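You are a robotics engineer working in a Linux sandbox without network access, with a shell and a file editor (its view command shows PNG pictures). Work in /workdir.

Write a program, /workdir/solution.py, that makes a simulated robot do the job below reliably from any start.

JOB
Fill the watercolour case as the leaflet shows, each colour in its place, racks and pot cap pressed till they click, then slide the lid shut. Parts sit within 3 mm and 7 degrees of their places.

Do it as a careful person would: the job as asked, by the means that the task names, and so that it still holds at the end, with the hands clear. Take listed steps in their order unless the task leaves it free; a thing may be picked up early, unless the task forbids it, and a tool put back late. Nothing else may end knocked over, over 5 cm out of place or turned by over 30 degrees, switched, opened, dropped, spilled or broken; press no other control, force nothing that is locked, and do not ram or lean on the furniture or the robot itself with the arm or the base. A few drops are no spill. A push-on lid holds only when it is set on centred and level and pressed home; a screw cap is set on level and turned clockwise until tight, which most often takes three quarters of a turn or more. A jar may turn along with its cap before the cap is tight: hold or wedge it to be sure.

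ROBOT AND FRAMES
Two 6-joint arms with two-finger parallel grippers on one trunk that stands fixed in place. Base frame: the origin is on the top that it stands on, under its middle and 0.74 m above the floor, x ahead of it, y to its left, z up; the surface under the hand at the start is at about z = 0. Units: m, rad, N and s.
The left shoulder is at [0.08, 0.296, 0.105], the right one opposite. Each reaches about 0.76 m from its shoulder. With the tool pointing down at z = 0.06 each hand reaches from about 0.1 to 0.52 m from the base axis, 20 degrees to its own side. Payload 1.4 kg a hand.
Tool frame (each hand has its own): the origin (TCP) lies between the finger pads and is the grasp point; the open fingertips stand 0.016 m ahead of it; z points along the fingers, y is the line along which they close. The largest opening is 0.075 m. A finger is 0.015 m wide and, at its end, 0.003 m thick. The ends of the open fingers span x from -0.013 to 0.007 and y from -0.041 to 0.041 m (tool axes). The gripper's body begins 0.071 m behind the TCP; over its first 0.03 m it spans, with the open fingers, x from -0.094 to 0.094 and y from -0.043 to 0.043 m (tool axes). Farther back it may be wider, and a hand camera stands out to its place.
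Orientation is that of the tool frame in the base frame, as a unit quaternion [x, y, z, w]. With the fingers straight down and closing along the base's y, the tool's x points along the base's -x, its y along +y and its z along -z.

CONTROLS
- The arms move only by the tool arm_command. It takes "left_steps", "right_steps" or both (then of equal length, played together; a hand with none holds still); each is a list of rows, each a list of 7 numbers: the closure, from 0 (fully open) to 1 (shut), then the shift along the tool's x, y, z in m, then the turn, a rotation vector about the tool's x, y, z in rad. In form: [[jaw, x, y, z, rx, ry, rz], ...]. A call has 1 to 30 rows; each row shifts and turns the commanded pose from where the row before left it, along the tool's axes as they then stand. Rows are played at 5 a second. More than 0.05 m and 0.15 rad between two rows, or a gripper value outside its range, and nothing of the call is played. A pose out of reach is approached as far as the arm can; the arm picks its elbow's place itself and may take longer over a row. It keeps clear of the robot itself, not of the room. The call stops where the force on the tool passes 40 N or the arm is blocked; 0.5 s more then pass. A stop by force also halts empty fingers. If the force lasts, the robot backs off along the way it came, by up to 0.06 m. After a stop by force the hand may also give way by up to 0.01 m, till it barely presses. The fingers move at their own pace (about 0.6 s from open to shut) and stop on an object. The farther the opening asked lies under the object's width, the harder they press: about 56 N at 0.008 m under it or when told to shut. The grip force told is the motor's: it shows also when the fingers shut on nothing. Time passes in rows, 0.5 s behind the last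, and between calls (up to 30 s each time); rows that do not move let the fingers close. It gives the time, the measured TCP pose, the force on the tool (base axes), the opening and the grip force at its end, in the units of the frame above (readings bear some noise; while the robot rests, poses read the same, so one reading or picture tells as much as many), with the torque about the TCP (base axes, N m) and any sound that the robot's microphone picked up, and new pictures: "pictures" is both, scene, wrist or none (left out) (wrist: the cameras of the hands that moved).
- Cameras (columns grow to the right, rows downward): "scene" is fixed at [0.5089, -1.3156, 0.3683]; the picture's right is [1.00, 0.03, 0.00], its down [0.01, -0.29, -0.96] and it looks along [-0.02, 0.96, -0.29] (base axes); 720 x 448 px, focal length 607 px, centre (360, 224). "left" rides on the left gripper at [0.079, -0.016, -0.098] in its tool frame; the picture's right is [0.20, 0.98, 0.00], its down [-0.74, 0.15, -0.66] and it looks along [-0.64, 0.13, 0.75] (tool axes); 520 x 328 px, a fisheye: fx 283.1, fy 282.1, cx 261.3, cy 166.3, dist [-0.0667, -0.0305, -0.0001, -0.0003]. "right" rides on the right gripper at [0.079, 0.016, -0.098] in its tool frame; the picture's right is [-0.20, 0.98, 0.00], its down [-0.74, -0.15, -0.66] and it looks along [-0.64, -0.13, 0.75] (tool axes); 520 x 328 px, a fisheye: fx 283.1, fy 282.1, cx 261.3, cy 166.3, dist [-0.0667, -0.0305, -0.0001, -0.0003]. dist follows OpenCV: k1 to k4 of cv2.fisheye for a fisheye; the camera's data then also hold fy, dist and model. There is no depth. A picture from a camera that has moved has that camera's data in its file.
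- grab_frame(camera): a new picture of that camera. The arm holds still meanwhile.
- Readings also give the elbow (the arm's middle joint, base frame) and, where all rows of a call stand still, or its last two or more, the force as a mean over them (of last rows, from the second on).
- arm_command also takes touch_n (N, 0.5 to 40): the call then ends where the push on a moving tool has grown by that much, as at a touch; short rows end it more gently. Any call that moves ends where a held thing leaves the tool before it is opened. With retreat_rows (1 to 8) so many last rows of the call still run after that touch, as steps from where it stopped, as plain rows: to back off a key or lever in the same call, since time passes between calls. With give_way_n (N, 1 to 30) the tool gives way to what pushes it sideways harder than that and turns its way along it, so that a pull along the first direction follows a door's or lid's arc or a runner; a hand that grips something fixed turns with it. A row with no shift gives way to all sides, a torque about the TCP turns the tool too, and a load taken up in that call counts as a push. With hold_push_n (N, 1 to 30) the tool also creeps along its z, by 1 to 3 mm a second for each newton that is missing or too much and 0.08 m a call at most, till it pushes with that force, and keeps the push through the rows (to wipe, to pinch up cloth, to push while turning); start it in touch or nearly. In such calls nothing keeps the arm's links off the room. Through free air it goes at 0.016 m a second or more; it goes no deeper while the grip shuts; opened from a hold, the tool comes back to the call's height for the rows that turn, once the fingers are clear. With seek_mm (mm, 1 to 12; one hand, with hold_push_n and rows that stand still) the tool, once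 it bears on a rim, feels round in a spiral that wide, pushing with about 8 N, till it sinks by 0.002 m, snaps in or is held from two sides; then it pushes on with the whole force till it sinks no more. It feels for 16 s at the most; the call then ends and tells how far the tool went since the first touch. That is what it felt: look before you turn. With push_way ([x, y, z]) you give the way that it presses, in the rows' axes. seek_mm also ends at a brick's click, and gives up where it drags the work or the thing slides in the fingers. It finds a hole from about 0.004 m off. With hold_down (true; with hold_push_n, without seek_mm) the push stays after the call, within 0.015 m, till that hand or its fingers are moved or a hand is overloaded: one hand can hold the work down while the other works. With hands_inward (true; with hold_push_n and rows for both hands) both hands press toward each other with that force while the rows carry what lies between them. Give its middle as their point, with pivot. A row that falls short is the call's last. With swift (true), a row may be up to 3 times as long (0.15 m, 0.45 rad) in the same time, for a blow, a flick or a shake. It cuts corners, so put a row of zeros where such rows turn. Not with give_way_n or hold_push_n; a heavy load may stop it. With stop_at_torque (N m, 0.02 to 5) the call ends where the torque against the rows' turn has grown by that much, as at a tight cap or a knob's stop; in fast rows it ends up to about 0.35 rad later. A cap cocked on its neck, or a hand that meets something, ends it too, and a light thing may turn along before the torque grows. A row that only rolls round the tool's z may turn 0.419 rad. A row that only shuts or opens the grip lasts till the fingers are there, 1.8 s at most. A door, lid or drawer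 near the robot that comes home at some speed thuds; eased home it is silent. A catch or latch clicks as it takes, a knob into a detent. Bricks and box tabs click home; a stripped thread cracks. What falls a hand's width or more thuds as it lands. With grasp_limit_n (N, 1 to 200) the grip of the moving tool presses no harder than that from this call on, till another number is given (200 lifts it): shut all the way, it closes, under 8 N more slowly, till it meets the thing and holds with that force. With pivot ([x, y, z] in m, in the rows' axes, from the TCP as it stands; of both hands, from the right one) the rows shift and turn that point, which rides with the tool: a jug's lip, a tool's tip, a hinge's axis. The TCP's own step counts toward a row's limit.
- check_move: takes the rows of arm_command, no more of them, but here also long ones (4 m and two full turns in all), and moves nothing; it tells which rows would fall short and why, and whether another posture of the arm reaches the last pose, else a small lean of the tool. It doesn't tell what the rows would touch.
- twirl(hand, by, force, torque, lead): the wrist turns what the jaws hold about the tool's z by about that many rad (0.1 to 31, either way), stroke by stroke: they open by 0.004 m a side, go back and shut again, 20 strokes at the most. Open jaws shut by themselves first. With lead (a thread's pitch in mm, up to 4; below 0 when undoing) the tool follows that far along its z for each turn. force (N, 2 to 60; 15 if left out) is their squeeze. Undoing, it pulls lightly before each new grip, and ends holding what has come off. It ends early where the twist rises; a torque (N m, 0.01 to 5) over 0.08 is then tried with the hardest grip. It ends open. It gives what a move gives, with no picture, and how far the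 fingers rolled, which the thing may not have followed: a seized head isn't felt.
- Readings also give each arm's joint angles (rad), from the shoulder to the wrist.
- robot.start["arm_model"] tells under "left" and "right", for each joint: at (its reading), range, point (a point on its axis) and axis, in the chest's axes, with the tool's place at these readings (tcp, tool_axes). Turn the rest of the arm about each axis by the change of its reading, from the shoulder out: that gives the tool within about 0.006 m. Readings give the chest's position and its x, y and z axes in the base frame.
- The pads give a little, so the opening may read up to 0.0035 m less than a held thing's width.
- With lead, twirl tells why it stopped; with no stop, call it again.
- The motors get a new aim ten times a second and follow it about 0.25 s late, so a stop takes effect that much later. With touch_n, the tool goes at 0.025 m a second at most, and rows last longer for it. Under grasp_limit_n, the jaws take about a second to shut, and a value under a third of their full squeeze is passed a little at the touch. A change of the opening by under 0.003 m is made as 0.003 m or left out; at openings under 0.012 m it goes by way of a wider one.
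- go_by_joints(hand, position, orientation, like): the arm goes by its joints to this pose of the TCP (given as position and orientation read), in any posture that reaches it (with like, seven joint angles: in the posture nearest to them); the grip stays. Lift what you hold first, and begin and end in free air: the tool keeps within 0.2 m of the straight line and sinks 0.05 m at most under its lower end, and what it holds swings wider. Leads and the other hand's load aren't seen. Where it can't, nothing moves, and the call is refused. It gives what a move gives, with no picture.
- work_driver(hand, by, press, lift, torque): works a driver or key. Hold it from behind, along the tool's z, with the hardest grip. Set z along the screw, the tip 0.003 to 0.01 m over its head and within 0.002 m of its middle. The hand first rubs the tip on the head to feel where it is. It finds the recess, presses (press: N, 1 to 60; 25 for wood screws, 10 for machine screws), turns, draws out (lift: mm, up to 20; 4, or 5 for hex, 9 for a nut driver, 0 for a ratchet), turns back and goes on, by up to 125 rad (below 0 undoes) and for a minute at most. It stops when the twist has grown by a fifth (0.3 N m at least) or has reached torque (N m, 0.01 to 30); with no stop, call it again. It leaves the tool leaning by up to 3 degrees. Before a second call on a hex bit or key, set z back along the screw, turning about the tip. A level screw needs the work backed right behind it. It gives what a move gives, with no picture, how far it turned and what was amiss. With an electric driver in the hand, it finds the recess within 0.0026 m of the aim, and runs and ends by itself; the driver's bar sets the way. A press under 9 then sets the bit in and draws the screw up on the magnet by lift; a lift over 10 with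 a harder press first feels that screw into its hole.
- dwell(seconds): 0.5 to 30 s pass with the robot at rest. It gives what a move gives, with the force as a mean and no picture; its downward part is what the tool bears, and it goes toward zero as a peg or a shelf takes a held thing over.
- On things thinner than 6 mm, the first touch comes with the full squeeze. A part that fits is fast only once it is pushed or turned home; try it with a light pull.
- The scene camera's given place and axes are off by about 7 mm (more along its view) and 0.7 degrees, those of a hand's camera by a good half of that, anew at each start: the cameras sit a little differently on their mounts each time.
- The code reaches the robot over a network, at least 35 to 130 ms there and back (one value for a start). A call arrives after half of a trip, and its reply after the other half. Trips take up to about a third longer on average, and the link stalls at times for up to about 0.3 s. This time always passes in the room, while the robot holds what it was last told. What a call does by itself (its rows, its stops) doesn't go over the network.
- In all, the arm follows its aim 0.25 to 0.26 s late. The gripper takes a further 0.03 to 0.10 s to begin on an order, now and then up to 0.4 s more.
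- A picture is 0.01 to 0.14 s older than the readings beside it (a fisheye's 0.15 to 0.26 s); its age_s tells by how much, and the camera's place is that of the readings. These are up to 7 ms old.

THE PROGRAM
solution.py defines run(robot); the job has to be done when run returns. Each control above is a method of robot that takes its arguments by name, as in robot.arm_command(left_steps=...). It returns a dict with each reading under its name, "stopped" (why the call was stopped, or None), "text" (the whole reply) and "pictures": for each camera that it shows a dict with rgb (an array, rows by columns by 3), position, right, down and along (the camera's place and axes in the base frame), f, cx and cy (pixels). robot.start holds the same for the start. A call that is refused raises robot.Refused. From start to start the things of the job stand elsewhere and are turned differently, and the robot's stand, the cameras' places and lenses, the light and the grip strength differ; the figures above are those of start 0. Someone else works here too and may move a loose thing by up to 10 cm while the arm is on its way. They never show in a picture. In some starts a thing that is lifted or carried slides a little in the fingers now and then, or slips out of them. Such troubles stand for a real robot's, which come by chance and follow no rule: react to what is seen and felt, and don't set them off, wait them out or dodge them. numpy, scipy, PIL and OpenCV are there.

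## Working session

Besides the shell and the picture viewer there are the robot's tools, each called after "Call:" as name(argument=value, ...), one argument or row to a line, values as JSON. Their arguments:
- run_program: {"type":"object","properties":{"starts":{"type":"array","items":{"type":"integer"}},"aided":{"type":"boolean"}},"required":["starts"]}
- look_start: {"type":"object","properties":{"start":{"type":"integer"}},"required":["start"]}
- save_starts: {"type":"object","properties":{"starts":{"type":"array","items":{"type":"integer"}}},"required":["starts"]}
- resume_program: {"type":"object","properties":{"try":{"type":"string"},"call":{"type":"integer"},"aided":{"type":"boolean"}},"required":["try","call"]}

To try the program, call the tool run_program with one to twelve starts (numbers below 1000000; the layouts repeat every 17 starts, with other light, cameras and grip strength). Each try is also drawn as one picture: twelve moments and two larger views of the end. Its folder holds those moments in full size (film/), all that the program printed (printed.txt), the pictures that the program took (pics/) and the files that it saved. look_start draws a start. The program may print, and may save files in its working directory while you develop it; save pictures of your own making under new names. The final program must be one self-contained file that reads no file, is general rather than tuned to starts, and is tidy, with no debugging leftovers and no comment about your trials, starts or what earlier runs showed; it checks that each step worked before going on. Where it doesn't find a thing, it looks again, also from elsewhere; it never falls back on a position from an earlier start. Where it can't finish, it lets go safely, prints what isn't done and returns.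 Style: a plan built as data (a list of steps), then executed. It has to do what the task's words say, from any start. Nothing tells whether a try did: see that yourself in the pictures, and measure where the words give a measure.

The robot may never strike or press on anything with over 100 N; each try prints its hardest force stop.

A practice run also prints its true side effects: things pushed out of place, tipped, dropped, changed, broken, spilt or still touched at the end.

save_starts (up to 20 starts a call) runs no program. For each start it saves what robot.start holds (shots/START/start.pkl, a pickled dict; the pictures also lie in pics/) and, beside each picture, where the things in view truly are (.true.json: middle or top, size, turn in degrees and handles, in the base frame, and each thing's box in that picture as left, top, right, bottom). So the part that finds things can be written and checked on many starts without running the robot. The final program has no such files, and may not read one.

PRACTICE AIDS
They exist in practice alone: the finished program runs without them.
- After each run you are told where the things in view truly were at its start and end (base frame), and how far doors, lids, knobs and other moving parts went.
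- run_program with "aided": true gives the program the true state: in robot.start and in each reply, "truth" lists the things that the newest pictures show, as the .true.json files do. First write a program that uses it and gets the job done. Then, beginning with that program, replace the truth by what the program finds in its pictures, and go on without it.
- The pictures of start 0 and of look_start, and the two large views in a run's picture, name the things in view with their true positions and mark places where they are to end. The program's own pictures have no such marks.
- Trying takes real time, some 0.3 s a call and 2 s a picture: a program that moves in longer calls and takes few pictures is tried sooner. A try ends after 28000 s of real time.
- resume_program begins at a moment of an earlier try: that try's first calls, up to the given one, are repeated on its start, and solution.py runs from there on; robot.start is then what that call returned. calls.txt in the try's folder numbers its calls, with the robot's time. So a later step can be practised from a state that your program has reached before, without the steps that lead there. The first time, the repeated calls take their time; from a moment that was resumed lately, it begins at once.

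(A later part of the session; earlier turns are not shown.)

View /workdir/pics/a.png

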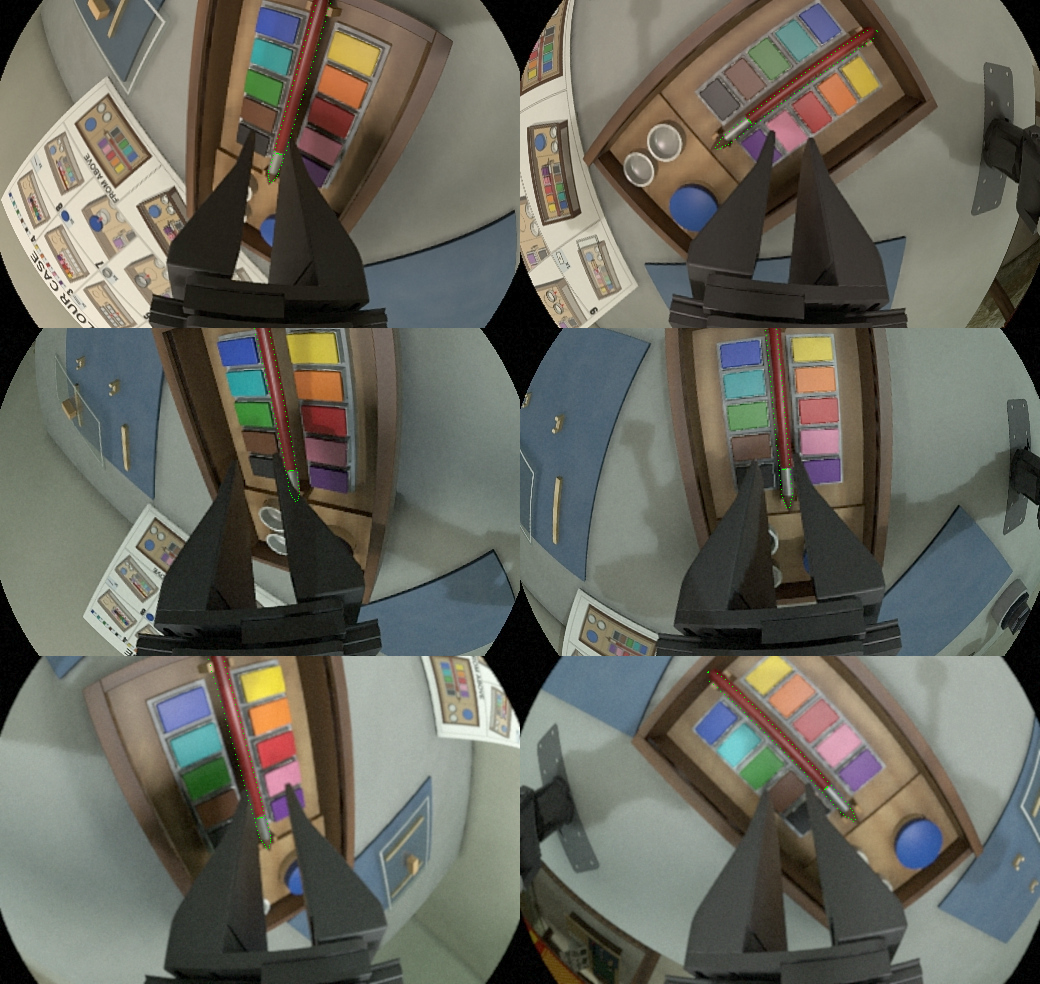

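```bash
cd /workdir && python3 - <<'E'
from ed import *
cut('l_worker','    def sits(self','    def seated_off','''    def sits(self, part, seat, views, leeway):
        """Whether aligned views show a part in its seat, or beside and over it by leeway mm at most."""
        kind, room = part.kind, self.room
        wanted, tops = room.case.T @ seat, kind.middle + kind.half * (UP + np.outer((1, -1), (kind is BRUSH_KIND, 0, 0)))
        found = max((examine(kind, wanted, views, spread, kind.upper_wire, ALIGNED_NOISE, hidden=room.behind_walls)
                     for spread in ((0.003, 0.003, 0.005, 0.1, 0.1, 0.1), (0.003, 0.003, 0.001, 0.01, 0.01, 0.04))),
                    key=lambda found: found.score)
        off = apply(found.T, tops) - apply(wanted, tops)
        note("SITS", part.colour or kind.name, "%.2f" % found.score, np.r_[off.mean(0) @ room.case.T[:3, :3], between(wanted, found.T)[3:] @ room.case.T[:3, :3]], truth(kind.name, apply(seat, kind.middle) / MM))
        if found.score < 0.35:
            raise Trouble(f"the {kind.name} is not to be seen in its place")
        part.T = found.T
        return bool(np.all(np.c_[norm(off[:, :2]), off[:, 2]] < MM * np.array(leeway)))

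''')
sub('l_worker','leeway: float = 2.5     # how far over its seat the part','leeway: tuple = (2.5, 2.5)      # how far beside and over its seat the part')
sub('m_plan','leeway=4)','leeway=(2.5, 4))')
sub('m_plan','leeway=5)','leeway=(2.5, 5))')
sub('m_plan','(-41.3, 0, 31), 4)','(-41.3, 0, 31), 4, leeway=(5.5, 9))')
E
grep -n "can't reach" src/*.py; cat src/d_arm.py | sed -n 1,201p
```

```text
src/d_arm.py:174:            raise Trouble(f"the {self.name} arm can't reach")


# ---------------------------------------------------------------- one arm

FULL_GAP = 0.075
PAD = np.array([0.00075, 0, 0.0125])    # the point of the pads that takes a part, in the tool frame
PLAY = 0.001 * np.array([3.5, 1, 0.5, 2.5, 3.5, 2])      # a link trails its motor by this much
STIFFNESS = np.array([80, 80, 80, 10, 10, 10])           # of the motors, in N m per rad
OFFSETS, SAG, MOUNT = slice(0, 6), slice(6, 9), slice(9, 15)
ERROR_DOUBT = np.array([0.03] + [0.05] * 5 + [0.03] * 3 + [0.004] * 3 + [0.012] * 3)


def levers(q):
    """How far out the hand hangs from the shoulder, the elbow and the wrist, in the joints' places."""
    slope = q[..., 1] + q[..., 2] - np.pi / 2
    wrist = -0.13 * np.sin(slope + q[..., 3] - np.pi / 2)
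    elbow = wrist + FOREARM[0] * np.cos(slope) + FOREARM[1] * np.sin(slope)
    return np.stack([elbow + UPPER_ARM * np.sin(q[..., 1]), elbow, wrist], -1)


class Arm:
    """An arm with what is known of its errors. Joint angles are the links' true ones unless named motor or aim."""

    def __init__(self, robot, name):
        self.robot, self.name, self.side = robot, name, 1 if name == "left" else -1
        points = robot.start["arm_model"][name]["point"]
        self.root = np.round(robot.start["chest position"], 2) * (1, 1, 0) + (*points[0][:2], robot.start["chest position"][2])
        self.errors = np.zeros(len(ERROR_DOUBT))
        self.motor, self.way, self.clicks = None, np.zeros(6), 0
        self.read(robot.start)
        self.nominal_mount = inv(forward(self.root, self.motor)) @ View(robot.start["pictures"][name]).T
        self.aim, self.synced = self.motor.copy(), False
        self.rub, self.stops = np.ones(6), np.full(6, 2)    # each joint's friction over the usual, and from how many stops
        self.opening, self.stopped = self.gap, None
        self.held = self.hold = None    # the part in the fingers, and its pose in the tool frame
        self.grasp = None               # how it was taken
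        self.gain = np.ones(3)          # the camera's white balance
        self.probe = View(robot.start["pictures"][name])    # to try out what a picture would show
        self.probe.T = self.mount
        self.probe.blocked |= self.probe.cover([np.vstack(finger_hulls(gap)[:4]) for gap in (0, FULL_GAP)] + finger_hulls(0)[4:], 4)
        self.probe.blocked[:12] = self.probe.blocked[-12:] = True

    def read(self, reply):
        j, s = reply[self.name + "_joint angles"], self.side
        motor = np.array([-s * j[0], j[1], j[3], j[4], s * (j[5] - np.pi / 2), s * j[6]])
        position = forward(self.root, motor)[:3, 3]
        J = jacobian(self.root, motor, position)[:3]
        motor += J.T @ np.linalg.solve(J @ J.T + 0.02 * np.eye(3), reply[self.name + "_position"] - position)
        if self.motor is not None:
            self.way = np.clip(self.way + (motor - self.motor) / np.maximum(PLAY, 0.002), -1, 1)
        self.motor, self.reply = motor, reply
        self.clicks += "snap" in (reply.get("heard") or "")
        self.gap = reply[self.name + "_finger_gap"]
        self.force = np.array(reply[self.name + "_contact_force"])

    def bend(self, q):
        """True minus motor angles, without the play."""
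        bend = np.zeros(np.shape(q)) + self.errors[OFFSETS]
        bend[..., 1:4] += self.errors[SAG] * levers(q)
        return bend

    def joints(self, motor, way):
        return motor + self.bend(motor) - PLAY * way

    @property
    def q(self):
        return self.joints(self.motor, self.way)

    @property
    def tool(self):
        return forward(self.root, self.q)

    @property
    def mount(self):
        return nudge(self.nominal_mount, self.errors[MOUNT])

    @property
    def load(self):
        """Balls round what is held, in the tool frame."""
        return None if self.held is None else placed(self.hold, self.held.kind.balls)

    def friction(self, q):
        """How far a moving motor trails its aim."""
        shoulder, _, wrist = np.abs(levers(q))
        return 0.001 * self.rub * (7, np.clip(66 * shoulder - 2, 8, 30), 18, 13 + 35 * wrist, 13, 14)

    def strain(self, q, point, force):
        """How far the motors must be aimed past their angles for a point of the tool to exert a force."""
        return jacobian(self.root, q, apply(forward(self.root, q), point))[:3].T @ force / STIFFNESS

    def droop(self, q):
        """How far the weight of the arm and of what it holds takes the motors past their aim."""
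        load = 0 if self.held is None else self.strain(q, self.hold[:3, 3], self.held.kind.weight * UP)
        return np.r_[0, levers(q) * (0.014, 0.005, 0.02), 0, 0] - load

    def lag(self):
        """How far the motors trail their aim, in units of their friction."""
        return (self.aim + self.droop(self.q) - self.motor) / self.friction(self.q)

    def slack(self, q):
        """How far the motors stay from their limits at these angles; -1 where there are none."""
        motor = q - self.bend(q)
        return np.nan_to_num(np.minimum(motor - JOINT_LOW, JOINT_HIGH - motor).min(-1), nan=-1)

    def self_gap(self, q, gap):
        """How clear of the robot itself the hand is for the controller, which goes by the motors' angles."""
        upper, _, tool = arm_balls(self.root, q - self.bend(q))
        hand = placed(tool, hand_balls(self.side, gap))
        foot = (box_distance(hand[..., :3] - self.root * (1, 1, 0), -FOOT, FOOT) - hand[..., 3]).min(-1)
        return np.min([foot, ball_gap(hand, upper[..., 2:, :]), ball_gap(hand, MAST_BALLS[:10])], 0)

    def balls(self):
        upper, fore, tool = arm_balls(self.root, self.q)
        return np.vstack([upper, fore, placed(tool, hand_balls(self.side, self.gap))])

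    def outline(self, q):
        """Fewer and larger balls round the arm at some angles."""
        upper, fore, tool = arm_balls(self.root, q)
        return np.vstack([upper, fore, placed(tool, HAND_OUTLINE)])

    def sync(self):
        """Tell the controller the motors' aim anew, since steps add up with small errors; after a stop, where they stand."""
        aim = np.clip(self.aim if self.synced else self.motor, JOINT_LOW + 0.01, JOINT_HIGH - 0.01)
        T = forward(self.root, aim)
        with suppress(self.robot.Refused):
            self.read(self.robot.go_by_joints(hand=self.name, position=T[:3, 3].tolist(), like=list(self.reply[self.name + "_joint angles"]),
                                              orientation=Rotation.from_matrix(T[:3, :3]).as_quat().tolist()))
            self.aim, self.synced = aim, True

    def play(self, aims, pace=0.04, still=0, **options):
        """Lead the motors' aim through a list of angles, by at most pace metres a row."""
        path = [self.aim]
        for aim in np.clip(np.reshape(aims, (-1, 6)), JOINT_LOW, JOINT_HIGH):
            poses = forward(self.root, np.linspace(path[-1], aim, 9))
            steps = between(poses[:-1], poses[1:])
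            count = 8 * max(norm(steps[:, :3]).max() / pace, norm(steps[:, 3:]).max() / min(0.135, 5 * pace))
            path += list(np.linspace(path[-1], aim, int(count) + 2)[1:])
        poses = forward(self.root, np.array(path + path[-1:] * still))
        steps = inv(poses[:-1]) @ poses[1:]
        rows = np.c_[np.full(len(steps), np.clip(1 - self.opening / FULL_GAP, 0, 1)), steps[:, :3, 3], rotvec(steps)]
        for first in range(0, len(rows), 30):
            reply = self.robot.arm_command(**{self.name + "_steps": rows[first:first + 30].tolist()}, **options)
            self.read(reply)
            self.aim, self.stopped = path[min(first + 30, len(path) - 1)], reply["stopped"]
            remarks = [remark for remark in ("out of reach", "leant on") if remark in reply["text"]]
            if self.stopped or remarks or np.abs(self.aim - self.motor).max() > 0.35:
                self.aim, self.synced = self.motor.copy(), False
                raise Trouble(f"the {self.name} arm was held up: {self.stopped or ', '.join(remarks)}")

    def follow(self, path, pace=0.04, still=1, forces=(0 * UP,), point=PAD, **options):
        """Lead the links through a list of angles, aiming ahead by the friction, the play and a force to bear on with."""
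        aims, last, play, run = [], self.q, self.way, np.zeros(6)
        lead = np.clip(self.lag(), -0.7, 0.7)
        for q, force in zip(path, np.linspace(forces[0], forces[-1], len(path) + 1)[1:]):
            step = np.where(np.abs(q - last) > 0.002, q - last, 0)
            last, run = last + step, np.where(run * step < 0, 0, run) + step
            lead, play = (np.where(step, np.sign(step), old) for old in (lead, play))
            aims.append(q - self.bend(q - self.bend(q)) + PLAY * play + self.friction(q) * lead - self.droop(q)
                        + self.strain(q, point, force))
        self.play(aims, pace, still, **options)
        if still and not np.any(forces) and self.tool[2, 3] > 0.07:
            self.stops = self.stops + (np.abs(run) > 0.035)
            self.rub = self.rub * (1 + (np.abs(run) > 0.035) * np.clip(lead * self.lag() - 1, -0.7, 0.7) / self.stops)

    def glide(self, *targets, pace=0.012, **options):
        """Lead the tool along straight lines through poses."""
        poses = [self.tool]
        for T in targets:
            start, step = poses[-1], between(poses[-1], T)
            shares = np.linspace(0, 1, 2 + int(max(norm(step[:3]), 0.15 * norm(step[3:])) / max(0.9 * pace, 0.005)))
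            poses += [nudge(start, share * step) for share in shares[1:]]
        path = inverse(self.root, np.array(poses[1:]))
        if np.isnan(path).any():
            raise Trouble(f"the {self.name} arm can't reach")
        self.follow(path, pace, **options)

    def push(self, force, point=PAD, **options):
        """Aim the motors so that a point of the tool bears on what it touches with a force."""
        strain = self.strain(self.q, point, force)
        self.play([self.motor - self.droop(self.q) + strain + np.clip(strain, -self.friction(self.q), self.friction(self.q))], **options)

    def grip(self, opening, **options):
        self.opening = opening
        self.play([], still=2, **options)

    def look(self, bodies):
        """A picture, in which the balls bodies stand in the way."""
        view = View(self.robot.grab_frame(camera=self.name)["pictures"][self.name])
        view.arm, view.motor, view.way, view.gap, view.bodies = self, self.motor, self.way, self.gap, bodies
        self.locate(view)
        self.mask(view)
        return view

    def locate(self, view):
        view.tool = forward(self.root, self.joints(view.motor, view.way))
        view.T = view.tool @ self.mount

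    def mask(self, view):
        view.balance(self.gain)
        fingers = view.cover([apply(view.tool, hull) for hull in finger_hulls(view.gap)], 3)
        view.blocked = view.off_lens | fingers | view.cover_balls(view.bodies)
```

```bash
cd /workdir && grep -n "def inverse" -A32 src/a_geometry.py; grep -h -B5 "TROUBLE.*can't reach" runs/053*/notes.txt | cut -c1-170; grep -n "JOINT_LOW\b.*=" src/a_geometry.py
```

```text
187:def inverse(root, T):
188-    """Joint angles for a tool pose; not a number where it is too far away."""
189-    centre = apply(T, -TOOL) - root
190-    yaw = heading(centre)
191-    M = rot_z(-yaw) @ T @ DOWN
192-    pitch = np.arctan2(M[..., 0, 2], M[..., 2, 2])
193-    r = norm(centre[..., :2]) - SHOULDER + WRIST * np.sin(pitch)
194-    z = centre[..., 2] + WRIST * np.cos(pitch)
195-    fore = np.hypot(*FOREARM)
196-    cosine = (r * r + z * z - UPPER_ARM ** 2 - fore ** 2) / (2 * UPPER_ARM * fore)
197-    bend = np.where(np.abs(cosine) <= 1, np.arccos(np.clip(cosine, -1, 1)), np.nan)
198-    shoulder = np.arctan2(r, z) - np.arctan2(fore * np.sin(bend), UPPER_ARM + fore * cosine)
199-    elbow = bend + np.arctan2(FOREARM[1], FOREARM[0])
200-    return np.stack([yaw, shoulder, elbow, pitch - shoulder - elbow + np.pi,
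201-                     -np.arcsin(np.clip(M[..., 1, 2], -1, 1)), np.arctan2(M[..., 1, 0], M[..., 1, 1])], -1)
202-
203-
204-def twists(frames, axes, point):
205-    """As columns, the nudges of a point that turns about an axis of each frame give."""
206-    return np.array([[*np.cross(F[:3, axis], point - F[:3, 3]), *F[:3, axis]] for F, axis in zip(frames, axes)]).T
207-
208-
209-def jacobian(root, q, point):
210-    return twists(links(root, q), JOINT_AXES, point)
211-
212-
213-# The robot as balls (x, y, z, radius). The hand's are in the tool frame, a finger's y from its pad.
214-FINGER_BALLS = MM * np.array([
215-    [4.5, 1.3, 14, 2], [-3, 1.3, 14, 2], [4.5, 2, 6, 2.5], [-8, 2, 6, 2.5], [4, 2.5, -2, 3],
216-    [-11, 2.5, -2, 3], [3, 3.5, -11, 4], [-14, 3.5, -11, 4], [2, 5.5, -21, 6], [-18, 5.5, -21, 6],
217-    [0, 8, -32, 8], [-22, 8, -32, 8], [-3, 11, -45, 11], [-27, 11, -45, 11],
218-    [-3, 12, -60, 12], [-45, 11, -50, 11], [-65, 12, -61, 12], [-83, 12, -66, 11]])
219-BODY_BALLS = MM * np.array(
248 STEP blue pan s8 274s
248 == blue pan right True cost 0.0 r 0.44 tilt 7>8 w 30 c 0.0
251 spot pan blue ['0.53', '0.87'] [-3.4 -5.6 4.2 | -14.6 15.4 1.2] tilt 22
251   colour blue 2.9 [ 6.4  7.8 12.3]
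251 EXC 
251 TROUBLE blue pan the right arm can't reach t0 276s
--
694 case 0.57 n 243 [-0.2 -1.7 2.2 | 0.1 0.1 0.0]
695 miss [-0.0 0.4 -0.5 | 0.1 0.0 0.0]
696 gap 9.9 54.9 [-0.1 -0.6 -0.4]
700 slid [-31.6 29.2 12.9 | 5.1 5.5 1.4] [-9.1  7.8  0.7]
702 EXC 
702 TROUBLE lid the right arm can't reach t4 816s
166:JOINT_LOW = np.array([-2.58, -1.53, 0.25, -1.535, -1.53, -2.055])
```

```bash
cd /workdir && cat src/j_grasps.py
```

```text
# ---------------------------------------------------------------- choosing grasps

HOVER, SPARE = 0.055, 0.014
TIP = MM * np.array([[-6, 0, 16], [7, 0, 16]])      # the corners of a fingertip, in the tool frame


@dataclass(eq=False)
class Grasp:
    T: np.ndarray       # the tool in the part's frame as it takes hold
    shut: np.ndarray    # the same once the fingers have shut and lined the part up
    opening: float
    width: float
    cost: float         # of taking the part so
    fitting: float      # the cost of leading it into its seat so


def across(centre, lever, width, swings, turn=np.eye(4), most=30, skews=(0,), cost=0.0, floor=-np.inf):
    """Grasps that close along the y axis of turn, swung about it from straight down and skewed; in mm and degrees."""
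    poses = turn @ rot_y(np.multiply(swings, DEG)) @ DOWN
    poses[:, :3, 3] = MM * (centre - poses[:, :3, 2] * lever)
    grasps = []
    for T, swing in zip(poses @ pose(-PAD), swings):
        T[2, 3] += max(0, MM * floor - apply(T, TIP)[:, 2].min())
        for skew in skews if abs(swing) < 55 else (0,):
            askew = pose(MM * np.array(centre)) @ rot_z(skew * DEG) @ pose(-MM * np.array(centre))
            grasps.append(Grasp(askew @ T, T, MM * (width + 0.2 * abs(skew)) + SPARE, MM * width,
                                cost + abs(skew) / 20, (swing / 15) ** 2 if abs(swing) <= most else np.inf))
    return grasps


def by_the_rim(radius, height, wall):
    """Slanting grasps of a cup's near wall, for one that is too far away to be taken across."""
    grasps = []
    for tilt, end in zip(*combinations(np.array([35, 45, 52, 58, 66, 74]) * DEG, HALF_TURN)):
        opening = height * np.sin(tilt) + 6
        T = shift(0, -MM * radius, 0.006) @ rot_x(tilt) @ shift(0, MM * opening / 2, 0.016)
        shut = shift(0, MM * (wall / 2 - radius), MM * 0.4 * height + 0.016)
        grasps.append(Grasp(T @ rot_z(end) @ DOWN, shut @ rot_z(end) @ DOWN, MM * opening, MM * wall, 2, np.inf))
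    return grasps


ROUND_ABOUT, FROM_ABOVE, ASKEW = np.arange(-180, 180, 7.5), np.arange(-52.5, 53, 7.5), (0, -12, 12)
GRASPS = {
    "pan": across((0, 0, 7), (5, 9, 4), 30, ROUND_ABOUT, skews=ASKEW) + across((0, 0, 7), (5, 9, 2), 20, ROUND_ABOUT, rot_z(np.pi / 2), -1),
    "rack": across((0, 0, 5), (0, 0, 2.5), 37, FROM_ABOVE, skews=ASKEW, floor=1.5),
    "well": across((0, 0, 8.5), (0, 0, 5), 32, ROUND_ABOUT) + by_the_rim(16, 17, 2.5),
    "pot": across((0, 0, 12), (0, 0, 6), 38, ROUND_ABOUT) + by_the_rim(19, 24, 1.5),
    "cap": across((0, 0, 4.5), (0, 0, 1), 43, FROM_ABOVE, floor=1.2),
    "brush": [grasp for end in HALF_TURN for x in (0, -25, 25, -70)
              for grasp in across((x, 0, 0), (0, 0, 0), 9, FROM_ABOVE, rot_z(end), 30 if abs(x) < 30 else -1, cost=abs(x) / 50, floor=-3.7)],
    "lid": across((0, 0, 12), (0, 0, 1), 14, FROM_ABOVE, most=23, skews=ASKEW, floor=6),
    "case": [grasp for end in HALF_TURN
             for centre, width, yaw in [((x, y, 37), 10, 0) for x in (-90, -45, 0, 45, 90) for y in (70, -70)] + [((-124, 0, 37), 8, np.pi / 2)]
             for grasp in across(centre, (0, 0, 0), width, (0, -15, 15, -30, 30), rot_z(yaw + end), cost=abs(centre[0]) / 100)],
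}


def hover(T, height=HOVER):
    """The pose that a tool pose is approached from."""
    return pose(height * unit(UP - T[..., :3, 2])) @ T


def tool_costs(room, arm, tools, opening, boxes, leeway=0.02):
    """How awkward it is to bring the tool to each pose from its hover; infinite where that can't be done."""
    q = inverse(arm.root, np.array([tools, hover(tools, HOVER / 3), hover(tools)]))
    slack, tilt = arm.slack(q).min(0), tilt_of(tools @ DOWN)
    costs, able = np.full(slack.shape, np.inf), (slack > leeway) & (tilt < 65 * DEG)
    if able.any():
        gaps = room.clearance(arm, q[:, able], opening, None, boxes, planning=True)
        gaps = np.minimum(gaps[0] + 0.002, gaps[1:].min(0))
        costs[able] = np.where(gaps > 0.002, ramp(gaps, 0.006, 0.002), np.inf)
    for T in room.mishaps:
        costs += 1.5 * ramp(norm(tools[..., :3, 3] - T[:3, 3]), 0.12, 0.07) * ramp(norm(norm(tools[..., :3, :3] - T[:3, :3])), 0.6, 0.15)
    return costs + (tilt / (45 * DEG)) ** 2 + 0.6 * ramp(slack, 0.25, 0.02) + 0.03 * np.nan_to_num(np.abs(q[0, ..., 4:]) @ (3, 1))


def grasp_costs(room, arm, part, T, boxes, taking, seating=False):
    """For each grasp of a part at T, how awkward it is and which of the part's equal poses goes best with it."""
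    grasps = GRASPS[part.kind.name]
    openings = np.array([grasp.opening - 0.004 * seating for grasp in grasps])
    tools = (T @ part.kind.symmetry) @ np.array([grasp.T if taking else grasp.shut for grasp in grasps])[:, None]
    costs = np.zeros(tools.shape[:2]) + np.array([grasp.cost for grasp in grasps])[:, None] * taking
    for opening in np.unique(openings):
        costs[openings == opening] += tool_costs(room, arm, tools[openings == opening], opening, boxes, 0.14 if seating else 0.02)
    return costs.min(1), costs.argmin(1)


def uneven(room, kind, poses):
    """Whether a part at each pose would lie on or by the edge of a board."""
    rim = kind.rim[::4]
    return np.ptp(room.ground(apply(poses, rim + 0.008 * unit(rim * (1, 1, 0)))), axis=-1) > 0


def free_places(room, part, arms):
    """A few level poses on even ground, clear of other things, that the arms reach with ease."""
    kind, points = part.kind, bench_points(room)
    points[:, 2] = room.ground(points)
    boxes = [(T, np.subtract(low, high[2] / 2), np.add(high, high[2] / 2)) for T, low, high in room.boxes([part]) if high[2] > BOARD_HEIGHT]
    reaches = np.array([norm(points[:, :2] - arm.root[:2]) for arm in arms])
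    places = []
    for arm, reach in zip(arms, reaches):
        for yaw in [0] if kind.round else np.arange(0, (2 if kind is BRUSH_KIND else 1) * np.pi, np.pi / 4):
            poses = pose(points) @ rot_z(heading(points - arm.root) + yaw)
            gaps = room.plan_gap(poses, kind.rim, boxes)
            costs = np.where(gaps > 0.008, 3 * ramp(gaps, 0.04, 0.005), np.inf) + 3 * uneven(room, kind, poses)
            for off in (reach - 0.3, reach - 0.42, np.abs(reaches - 0.33).max(0)):
                best = (costs + 8 * np.abs(off) + norm(points - part.middle)).argmin()
                places += [poses[best]] * bool(np.isfinite(costs[best]))
                costs = costs + ramp(norm(points - points[best]), 0.1, 0.03)
    return places


@dataclass
class Move:
    arm: Arm
    grasp: Grasp
    start: np.ndarray       # of the part's equal poses at either end, those that the grasp goes with
    end: np.ndarray
    cost: float = 0.0       # of taking the part
    last: bool = False      # whether it ends in the seat


def first_move(room, arms, part, seat, fitters=()):
    """The first of the easiest moves, with regrasps where needed, by which one of the fitters seats a part.

    Without a seat the part is to stand upright anywhere. None if there are no such moves.
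    """
    kind, grasps = part.kind, GRASPS[part.kind.name]

    def options(T, taking, skip=(), seating=False):
        boxes = room.boxes([part, *skip])
        return [T, *map(np.array, zip(*(grasp_costs(room, arm, part, T, boxes, taking, seating) for arm in arms)))]

    def price(a, b):
        return 1.5 + (a[1] + b[1]).min()

    here, goals = options(part.T, True), []
    if any(arm.held is part for arm in arms):
        here[1] = np.where([[arm.held is part and arm.grasp is grasp for grasp in grasps] for arm in arms], 0, np.inf)
    if seat is not None:
        beneath = [other for other in room.parts if other.seat is not None and other.kind in (RACK_KIND, POT_KIND)
                   and norm((other.T - seat)[:2, 3]) < other.kind.half.max()]
        goals = [options(seat, False, beneath, True)]
        goals[0][1] = 2 * goals[0][1] + [[grasp.fitting if arm in fitters else np.inf for grasp in grasps] for arm in arms]
    ways = [(price(here, goal), goal) for goal in goals]
    if np.isfinite(here[1]).any() and min([cost for cost, _ in ways], default=np.inf) > 3.5:
        places = free_places(room, part, arms)
        stands = [options(room.settled(kind, place @ kind.rests[0]), False) for place in places]
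        onward = [min((price(options(stand[0], True), goal) for goal in goals), default=0) for stand in stands]
        ways += [(price(here, stand) + cost, stand) for stand, cost in zip(stands, onward)]
        if not any(np.isfinite(cost) for cost, _ in ways):
            sides = [options(place @ rot_z(end) @ rest, False) for place in places for end in HALF_TURN for rest in kind.rests[1:2]]
            ways += [(price(here, side) + min(price(side, stand) + cost for stand, cost in zip(stands, onward)), side)
                     for side in stands + sides]
    cost, there = min(ways, key=lambda way: way[0], default=(np.inf, None))
    if not np.isfinite(cost):
        return None
    best = np.unravel_index((here[1] + there[1]).argmin(), here[1].shape)
    start, end = (T @ kind.symmetry[which[best]] for T, _, which in (here, there))
    return Move(arms[best[0]], grasps[best[1]], start, end, here[1][best], any(there is goal for goal in goals))


def farthest_move(room, arms, part, path):
    """The move that slides a thing farthest along a path of poses, and the poses that it takes it through."""
    grasps, options = [grasp for grasp in GRASPS[part.kind.name] if np.array_equal(grasp.T, grasp.shut)], []
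    for arm in arms:
        for poses in path @ part.kind.symmetry[:, None]:
            tools = poses[:, None] @ np.array([grasp.T for grasp in grasps])
            costs = tool_costs(room, arm, tools[0], grasps[0].opening, room.boxes([part]))
            able = np.isfinite(tool_costs(room, arm, tools, grasps[0].opening, []))
            for grasp, cost, count, T in zip(grasps, costs, np.cumprod(able, 0).sum(0), tools[0]):
                options.append((cost + grasp.cost + 3 * norm(T[:3, 3] - arm.root) - count, arm, grasp, poses[:count]))
    cost, arm, grasp, poses = min(options, key=lambda option: option[0])
    if not np.isfinite(cost):
        raise Trouble(f"the {part.kind.name} is out of reach")
    return Move(arm, grasp, poses[0], poses[-1]), poses
```

```bash
cd /workdir && ./nt.sh 053_start4 672 900 | grep -v "relocate\|find_box\|miss\|EXC" | cut -c1-150 | head -90; cat src/j_slides.py
```

```text
672 case 0.71 n 376 [0.2 -0.1 2.6 | 0.1 0.2 0.1]
672 case 0.70 n 464 [-2.2 2.6 2.8 | 0.5 0.0 -0.2]
672 SITS brush 0.57 [-0.1 0.1 -1.8 | 2.5 3.8 0.4] apart 0.60 T(0.1 -0.8 0.0 y0 t11)
672 STEP fetch the lid s18 729s
672 == fetch the lid right False cost 2.0 r 0.68 tilt 52>53 w 14 c 0.6
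675 spot lid None ['0.73'] [-2.0 0.3 3.3 | 0.1 -0.7 -0.2] tilt 1
677 spot lid None ['0.61'] [6.3 -2.0 0.4 | -1.1 0.9 0.0] tilt 1
679 gap 13.5 55.0 [-5.9 -2.8 -0.1]
684 held 0.45 n 258 [1.4 -0.9 -1.0 | -0.4 0.8 1.1] gap 13.3
686 put [-0.5 2.7 5.9 | 0.8 -0.3 0.4]
690 spot lid None ['0.44'] [10.9 0.8 1.5 | 0.4 -0.6 1.4] tilt 4
690 STEP put the boards back s19 748s
690 STEP lid s20 748s
690 case goal 0.0 [-137.3 -479.5 0.0 | 0.0 0.0 87.1]
690 == slide case right 55
694 case 0.57 n 243 [-0.2 -1.7 2.2 | 0.1 0.1 0.0]
696 gap 9.9 54.9 [-0.1 -0.6 -0.4]
700 slid [-31.6 29.2 12.9 | 5.1 5.5 1.4] [-9.1  7.8  0.7]
702 TROUBLE lid the right arm can't reach t4 816s
714 search 5 views; found [] 18
714 STEP lid None
714 case goal 0.0 [-140.0 -488.8 0.0 | 0.0 0.0 88.8]
714 == slide case right 13
717 case 0.69 n 389 [-1.5 -0.5 2.3 | 0.0 0.1 -0.1]
719 gap 9.9 55.0 [ 0.2 -0.1 -1.3]
720 slid [-27.6 27.2 -4.9 | 4.9 5.1 0.2] [-7.8  8.3  0.9]
724 case 0.59 n 411 [-3.9 2.2 3.8 | -1.7 0.7 -0.5]
724 case goal 0.0 [-139.7 -489.3 0.0 | 0.0 0.0 88.5]
724 == slide case right 5
727 case 0.68 n 469 [8.8 -6.3 2.6 | -0.3 0.1 0.4]
729 gap 9.9 54.5 [1.2 0.6 1.4]
730 slid [-19.6 20.8 -3.6 | 3.4 3.8 0.1] [-8.5  7.8 -0.1]
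734 case 0.72 n 423 [0.5 -4.6 -0.6 | -1.9 1.4 -0.1]
734 case goal 0.0 [-137.7 -493.3 0.0 | 0.0 0.0 88.4]
734 == slide case right 4
737 case 0.76 n 409 [1.9 2.0 2.3 | -0.6 0.2 0.1]
739 gap 9.9 55.5 [ 0.3 -0.3 -1. ]
740 slid [-15.2 18.0 -2.5 | 2.8 3.0 -0.2] [-7.2  7.6 -0.7]
744 case 0.71 n 438 [-0.5 -4.4 -0.7 | -1.9 1.4 -0.2]
744 case goal 0.0 [-143.3 -489.5 0.0 | 0.0 0.0 88.1]
744 == slide case right 3
747 case 0.73 n 427 [2.0 2.1 2.3 | -0.5 0.2 0.2]
749 gap 9.9 55.2 [-0.1 -0.2 -0.6]
750 slid [-9.3 13.0 -1.6 | 1.7 2.0 0.1] [-7.   6.7 -0.9]
754 case 0.70 n 411 [-0.4 -3.4 -1.3 | -1.7 1.4 -0.1]
754 case goal 0.0 [-142.6 -490.0 0.0 | 0.0 0.0 88.2]
754 == slide case right 3
757 case 0.76 n 419 [1.3 2.2 2.2 | -0.5 0.2 0.1]
759 gap 9.9 55.4 [ 0.3  0.4 -0.9]
760 slid [-10.1 13.1 -1.4 | 1.5 1.9 -0.0] [-6.2  7.  -1.2]
764 case 0.71 n 413 [-0.2 -3.2 -1.3 | -1.6 1.6 -0.1]
764 case goal 0.0 [-142.5 -490.1 0.0 | 0.0 0.0 88.0]
764 == slide case right 3
767 case 0.74 n 430 [1.6 2.1 2.2 | -0.6 0.2 0.2]
769 gap 9.9 55.6 [0.8 0.6 0.8]
770 slid [-10.1 12.0 -1.1 | 1.4 2.1 0.2] [-6.7  7.3 -0.5]
774 case 0.71 n 413 [-0.8 -3.0 -1.6 | -1.8 1.6 -0.0]
774 TROUBLE lid the case would not go where it is wanted t5 909s
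788 search 6 views; found [] 18
788 STEP lid None
788 case goal 0.0 [-117.7 -503.4 0.0 | 0.0 0.0 89.5]
788 TROUBLE lid the case is out of reach t6 924s
802 search 6 views; found [] 18
802 STEP lid None
802 case goal 0.0 [-151.2 -501.3 0.0 | 0.0 0.0 88.6]
802 == lid right True cost 0.4 r 0.47 tilt 16>15 w 14 c 0.0
805 spot lid None ['0.87'] [-13.8 -5.8 3.7 | 0.1 0.8 -1.0] tilt 4
807 spot lid None ['0.87'] [-2.0 1.3 -1.5 | -0.6 -0.5 0.4] tilt 4
808 gap 13.5 55.4 [ 2.5 -1.2  1.7]
812 held 0.88 n 192 [-0.0 -0.5 -0.2 | -0.4 -1.0 0.3] gap 13.5
812 case 0.54 n 225 [4.6 13.5 1.8 | 0.7 0.9 0.1]
813 lead [116.   68.5   2. ] [115.3  68.9   6.2] T(225.5 4.6 66.0 y1 t2) [-0.9 -0.2  3.6]
814 lead [116.   68.5  18. ] [115.2  68.5  19. ] T(226.2 5.4 74.0 y1 t1) [ 1.8 -1.5 -1.5]
815 lead [140  56  18] [139.   55.2  18.3] T(259.4 10.9 75.0 y9 t1) [ 3.  -1.3 -0.2]
816 lead [117.   60.    4.5] [116.1  56.7   7. ] T(236.0 12.6 62.0 y9 t1) [0.8 0.9 0.7]
817 lead [117.9  63.3   2. ] [115.2  61.    6.8] T(235.2 17.5 61.0 y9 t0) [0.3 2.5 3.7]
818 lead [119.7  62.3  -0.2] [120.5  61.2  -0.4] T(240.9 14.8 56.0 y9 t1) [1.  1.4 0.6]
819 lead [116.1  61.1   4.6] [114.6  60.5   7.4] T(234.6 14.0 62.0 y9 t1) [-0.3  2.4  1.7]
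820 lead [118.6  65.6   1.7] [114.4  59.5   4.7] T(233.8 14.7 60.0 y10 t2) [2.4 2.2 2.5]
821 lead [118.6  66.6  -4.8] [114.   60.5  -0.2] T(233.1 15.4 54.0 y10 t3) [2.  2.8 4.7]
822 lead [118.6  69.6  -2.8] [116.9  62.1  -0.5] T(232.5 7.6 56.0 y5 t3) [-1.9  2.4  0.3]
823 lead [115.6  69.6  -2.8] [116.   61.9   0.3] T(227.7 1.1 57.0 y2 t2) [-3.8  3.   1.1]
824 lead [105.6  69.6  -2.8] [107.5  62.7   0.4] T(217.9 -1.9 57.0 y1 t2) [-3.5  3.7  0.4]
825 lead [-40.   61.7   0.9] [-32.1  52.    4.9] T(79.4 -11.3 60.0 y2 t1) [-4.4  4.5  0.7]
829 STEP shut the lid s21 991s
830 case 0.82 n 118 [-8.3 11.1 2.0 | -1.5 -1.2 0.4]
830 spot lid None ['0.54'] [12.1 5.0 0.6 | -0.8 -2.2 2.4] tilt 4
830 LID [82.7 -12.0 0.5 | -3.4 -1.6 -177.6] T(79.4 -11.3 57.0 y2 t4)
830 == slide lid right 9
833 spot lid None ['0.52'] [7.4 12.1 0.9 | 0.0 0.8 0.2] tilt 1


# ---------------------------------------------------------------- dragging with a fingertip

SLANTS = np.array([rot_y(-pitch) @ rot_x(side) @ DOWN @ rot_z(roll) for pitch, side, roll in zip(*combinations(
    np.array([-60, -45, -30, -15, 0, 15, 30, 40, 50, 56, 62]) * DEG, np.array([0, -20, 20]) * DEG,
    np.array([0, -45, 45, -90, 90, -110, 110]) * DEG))])


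def fingertip(tools):
    """The point of the shut fingers that touches first, in the tool frame."""
    corners = np.vstack([TIP + (0, side, 0) for side in (0.002, -0.002)])
    weights = np.exp(-(tools[..., 2, :3] @ corners.T) / 0.002)
    return weights @ corners / weights.sum(-1, keepdims=True)


@dataclass
class Drag:
    arm: Arm
    part: Part
    tool: np.ndarray        # as the fingertip touches
    way: np.ndarray
    gain: float


def dragged(part, points, ways):
    """Where a thing gets to when points of it are drawn along ways: it trails behind them."""
    levers = (points - part.middle)[..., :2]
    askew = wrap(heading(ways) - heading(levers))
    rate = norm(levers) / (norm(levers) ** 2 + (0.6 * norm(part.kind.half[:2])) ** 2)
    turn = askew - 2 * np.arctan(np.tan(askew / 2) * np.exp(-rate * norm(ways)))
    return pose(points + ways) @ rot_z(turn) @ pose(-points) @ part.T


def remoteness(room, arms, kind, poses):
    """About how hard a part is to take at each pose: too far, askew out there, by the robot's foot or on an edge."""
    middles, costs = apply(poses, kind.middle), []
    for arm in arms:
        out = (middles - arm.root)[..., :2]
        askew = np.sin(yaw_of(poses) - heading(out)) * (not kind.round)
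        costs.append((np.maximum(norm(out) - 0.4, 0) / 0.15) ** 2 + 3 * ramp(norm(out), 0.5, 0.68) * askew ** 2)
    near = [box_distance((middles - arm.root)[..., :2], -FOOT[:2], FOOT[:2]) for arm in room.arms] + [norm(middles[..., :2]) - 0.06]
    return np.min(costs, 0) + 3 * ramp(np.min(near, 0), 0.1, 0) + 0.8 * uneven(room, kind, poses) * (kind is not LID_KIND)


def best_drag(room, arms, part, cost_of):
    """The drag of a thing that lowers the cost of its pose most; None if there is none."""
    kind, underside = part.kind, apply(part.T, part.kind.corners)[:, 2].min()
    spots = np.c_[(*combinations(*(around(max(half - 0.015, 0), 0.04) for half in kind.half[:2]), kind.middle[2] + kind.half[2]),)]
    points = apply(part.T, spots)
    ways = apply(rot_z(np.arange(16) * np.pi / 8), np.outer(np.arange(1, 9), (0.012, 0, 0)))
    poses = dragged(part, points[:, None, None], ways)
    in_the_way = [(T, low, high) for T, low, high in room.boxes([part]) if T[2, 3] + MM * high[2] > underside + 0.002
                  and box_distance(apply(inv(T) @ part.T, kind.surface)[:, :2], MM * np.array(low[:2]), MM * np.array(high[:2])).min() > 0]
    gaps = room.plan_gap(np.concatenate([[part.T], poses.reshape(-1, 4, 4)]), kind.rim[:len(kind.rim) // 2:2], in_the_way)
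    free = np.cumprod(gaps[1:].reshape(poses.shape[:3]) > min(gaps[0] - 0.001, 0.004), -1) > 0
    gains = cost_of(part.T) - cost_of(poses) - 2 * norm(ways) - 3 * norm(spots[:, None, None, :2])
    gains = np.where(free, gains + 12 * (np.minimum(gaps[1:], 0.025).reshape(free.shape) - min(gaps[0], 0.025)), -np.inf)
    boxes = room.boxes([part]) + [(part.T, *box) for box in kind.boxes[1:]]

    @cache
    def touches(arm, spot):
        tools = rot_z(heading(points[spot] - arm.root)) @ SLANTS
        tools = pose(points[spot]) @ tools @ pose(-fingertip(tools))
        costs = tool_costs(room, arm, shift(z=0.003) @ tools, 0, boxes)
        return tools[np.isfinite(costs)], costs[np.isfinite(costs)]

    best = None
    for index in zip(*np.unravel_index(np.argsort(-gains, None), gains.shape)):
        if gains[index] < max(0.3, best.gain + 0.2 if best else 0):
            break
        for arm in arms:
            tools, costs = touches(arm, index[0])
            if len(tools):
                ends = pose(ways[index[1:]] * np.array([[0.5], [1]]) + 0.003 * UP)[:, None] @ tools
                costs = 0.1 * (costs + tool_costs(room, arm, ends, 0, boxes).max(0))
                if gains[index] - costs.min() > (best.gain if best else 0):
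                    best = Drag(arm, part, tools[costs.argmin()], ways[index[1:]], gains[index] - costs.min())
    return best


# ---------------------------------------------------------------- making room for the lid

CASE_RIM = loop(rectangle(CASE_LENGTH, CASE_WIDTH, 0), ANY, 12)[:, :3]
LID_SHUT = shift(MM * (LID[0] - INNER_LENGTH), 0, MM * GROOVE[0])
LID_CORNER = MM * np.array([-LID[0], LID[1], 0])


def lid_at(x, y=LID[1], z=0.0, yaw=0.0, roll=0.0, pitch=0.0):
    """The lid in the case's frame, by the leading corner on the warm side: mm, from the grooves' floor, and degrees."""
    return shift(MM * x, MM * y, MM * (GROOVE[0] + z)) @ rot_z(yaw * DEG) @ rot_y(pitch * DEG) @ rot_x(-roll * DEG) @ pose(-LID_CORNER)


def entry_costs(arm, poses):
    """How awkward it is to slide the lid in with the case at each pose; best is straight away from the arm's base."""
    out = (apply(poses, lid_at(CASE_LENGTH)[:3, 3]) - arm.root)[..., :2]
    askew = np.abs(wrap(heading(-out) - yaw_of(poses)))
    return np.interp(askew / DEG, (10, 35, 60, 90, 180), (0, 1.5, 4, 6, 7)) + ((norm(out) - 0.27) / 0.12) ** 2


def lid_fits(room, arm, case):
    """Whether an arm can take the lid half way into the case at a pose with one grasp, and home with another."""
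    grasps = [grasp for grasp in GRASPS["lid"] if not grasp.cost]
    lids = case @ np.array([lid_at(x) for x in (CASE_LENGTH + 15, 0, -INNER_LENGTH - 10)])
    if room.plan_gap(lids[:1], CASE_RIM, [])[0] < 0.012:
        return False
    tools = (lids[:, None] @ LID_KIND.symmetry)[:, :, None] @ np.array([grasp.T for grasp in grasps])
    costs = tool_costs(room, arm, tools, 0.03, [])
    return np.min(costs[0] + costs[1] + [grasp.fitting for grasp in grasps]) < 3.5 and costs[2].min() < 2


def slide(*poses):
    """Level poses in small steps through some others."""
    path = [poses[0]]
    for a, b in zip(poses, poses[1:]):
        step = between(a, b)
        path += [nudge(a, share * step) for share in np.linspace(0, 1, 2 + int(norm(step[:3]) / 0.012 + abs(step[5]) / 0.09))[1:]]


def case_path(room, cost_of, suits):
    """A free way for the case to the suitable place that costs least, the way included; None if it stands there."""
    boxes = [(thing.T, *thing.kind.boxes[0]) for thing in room.boards + room.parts if thing.seat is None]
    start = inv(room.bench) @ room.case.T
    x, y, yaws = start[0, 3] + around(0.39, 0.015), start[1, 3] + around(0.6, 0.015), yaw_of(start) + np.arange(48) * 7.5 * DEG
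    places = room.bench @ flat(*combinations(x, y, yaws))
    grid = np.arange(len(places)).reshape(len(x), len(y), len(yaws))
    first, gaps = grid[len(x) // 2, len(y) // 2, 0], room.plan_gap(places, CASE_RIM, boxes)
    free = gaps > min(gaps[first] - 0.002, 0.005)
    pairs = [(grid[:-1], grid[1:]), (grid[:, :-1], grid[:, 1:]), (grid, np.roll(grid, 1, 2))]
    a, b = np.hstack([np.reshape(pair, (2, -1)) for pair in pairs])
    a, b = a[free[a] & free[b]], b[free[a] & free[b]]
    lengths = 0.045 * (1 + ramp(np.minimum(gaps[a], gaps[b]), 0.02, 0))
    efforts, before = dijkstra(csr_matrix((lengths, (a, b)), (grid.size,) * 2), False, first, True)
    goals = np.flatnonzero(np.isfinite(efforts) & ((gaps > 0.012) | (efforts == 0)))
    costs = cost_of(places[goals]) + efforts[goals] + 1.5 * (goals != first)
    goal = next((goal for goal in goals[np.argsort(costs)] if suits(places[goal])), None)
    if goal is None:
        raise Trouble("there is no room for the lid")
    note("case goal", "%.1f" % cost_of(places[[goal]])[0], between(room.bench, places[goal]))
    nodes, corners = [goal], [goal]
    while nodes[-1] != first:
        nodes.append(before[nodes[-1]])
    for k, node in enumerate(nodes[2:], 2):
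        if room.plan_gap(slide(places[corners[-1]], places[node]), CASE_RIM, boxes).min() < min(gaps[nodes].min(), 0.012) - 0.001:
            corners.append(nodes[k - 1])
    return slide(*places[[first] + corners[::-1]]) if goal != first else None
```

```bash
cd /workdir && python3 vw.py 053_start4 690 694 724 774 812 830 -s 1.1 -c 2 | cut -c1-10; ls runs/053_start4/ | head -30; ls runs/053_start4/film
```

```text
[48, 50, 5
calls.txt
ck_s0.pkl
ck_s1.pkl
ck_s10.pkl
ck_s11.pkl
ck_s12.pkl
ck_s13.pkl
ck_s14.pkl
ck_s15.pkl
ck_s16.pkl
ck_s17.pkl
ck_s18.pkl
ck_s19.pkl
ck_s2.pkl
ck_s20.pkl
ck_s21.pkl
ck_s22.pkl
ck_s3.pkl
ck_s4.pkl
ck_s5.pkl
ck_s6.pkl
ck_s7.pkl
ck_s8.pkl
ck_s9.pkl
ck_t0.pkl
ck_t1.pkl
ck_t2.pkl
ck_t3.pkl
ck_t4.pkl
ck_t5.pkl
00_0s.png
01_45s.png
02_98s.png
03_160s.png
04_265s.png
05_381s.png
06_597s.png
07_780s.png
08_960s.png
09_1196s.png
10_1404s.png
11_1661s.png
```

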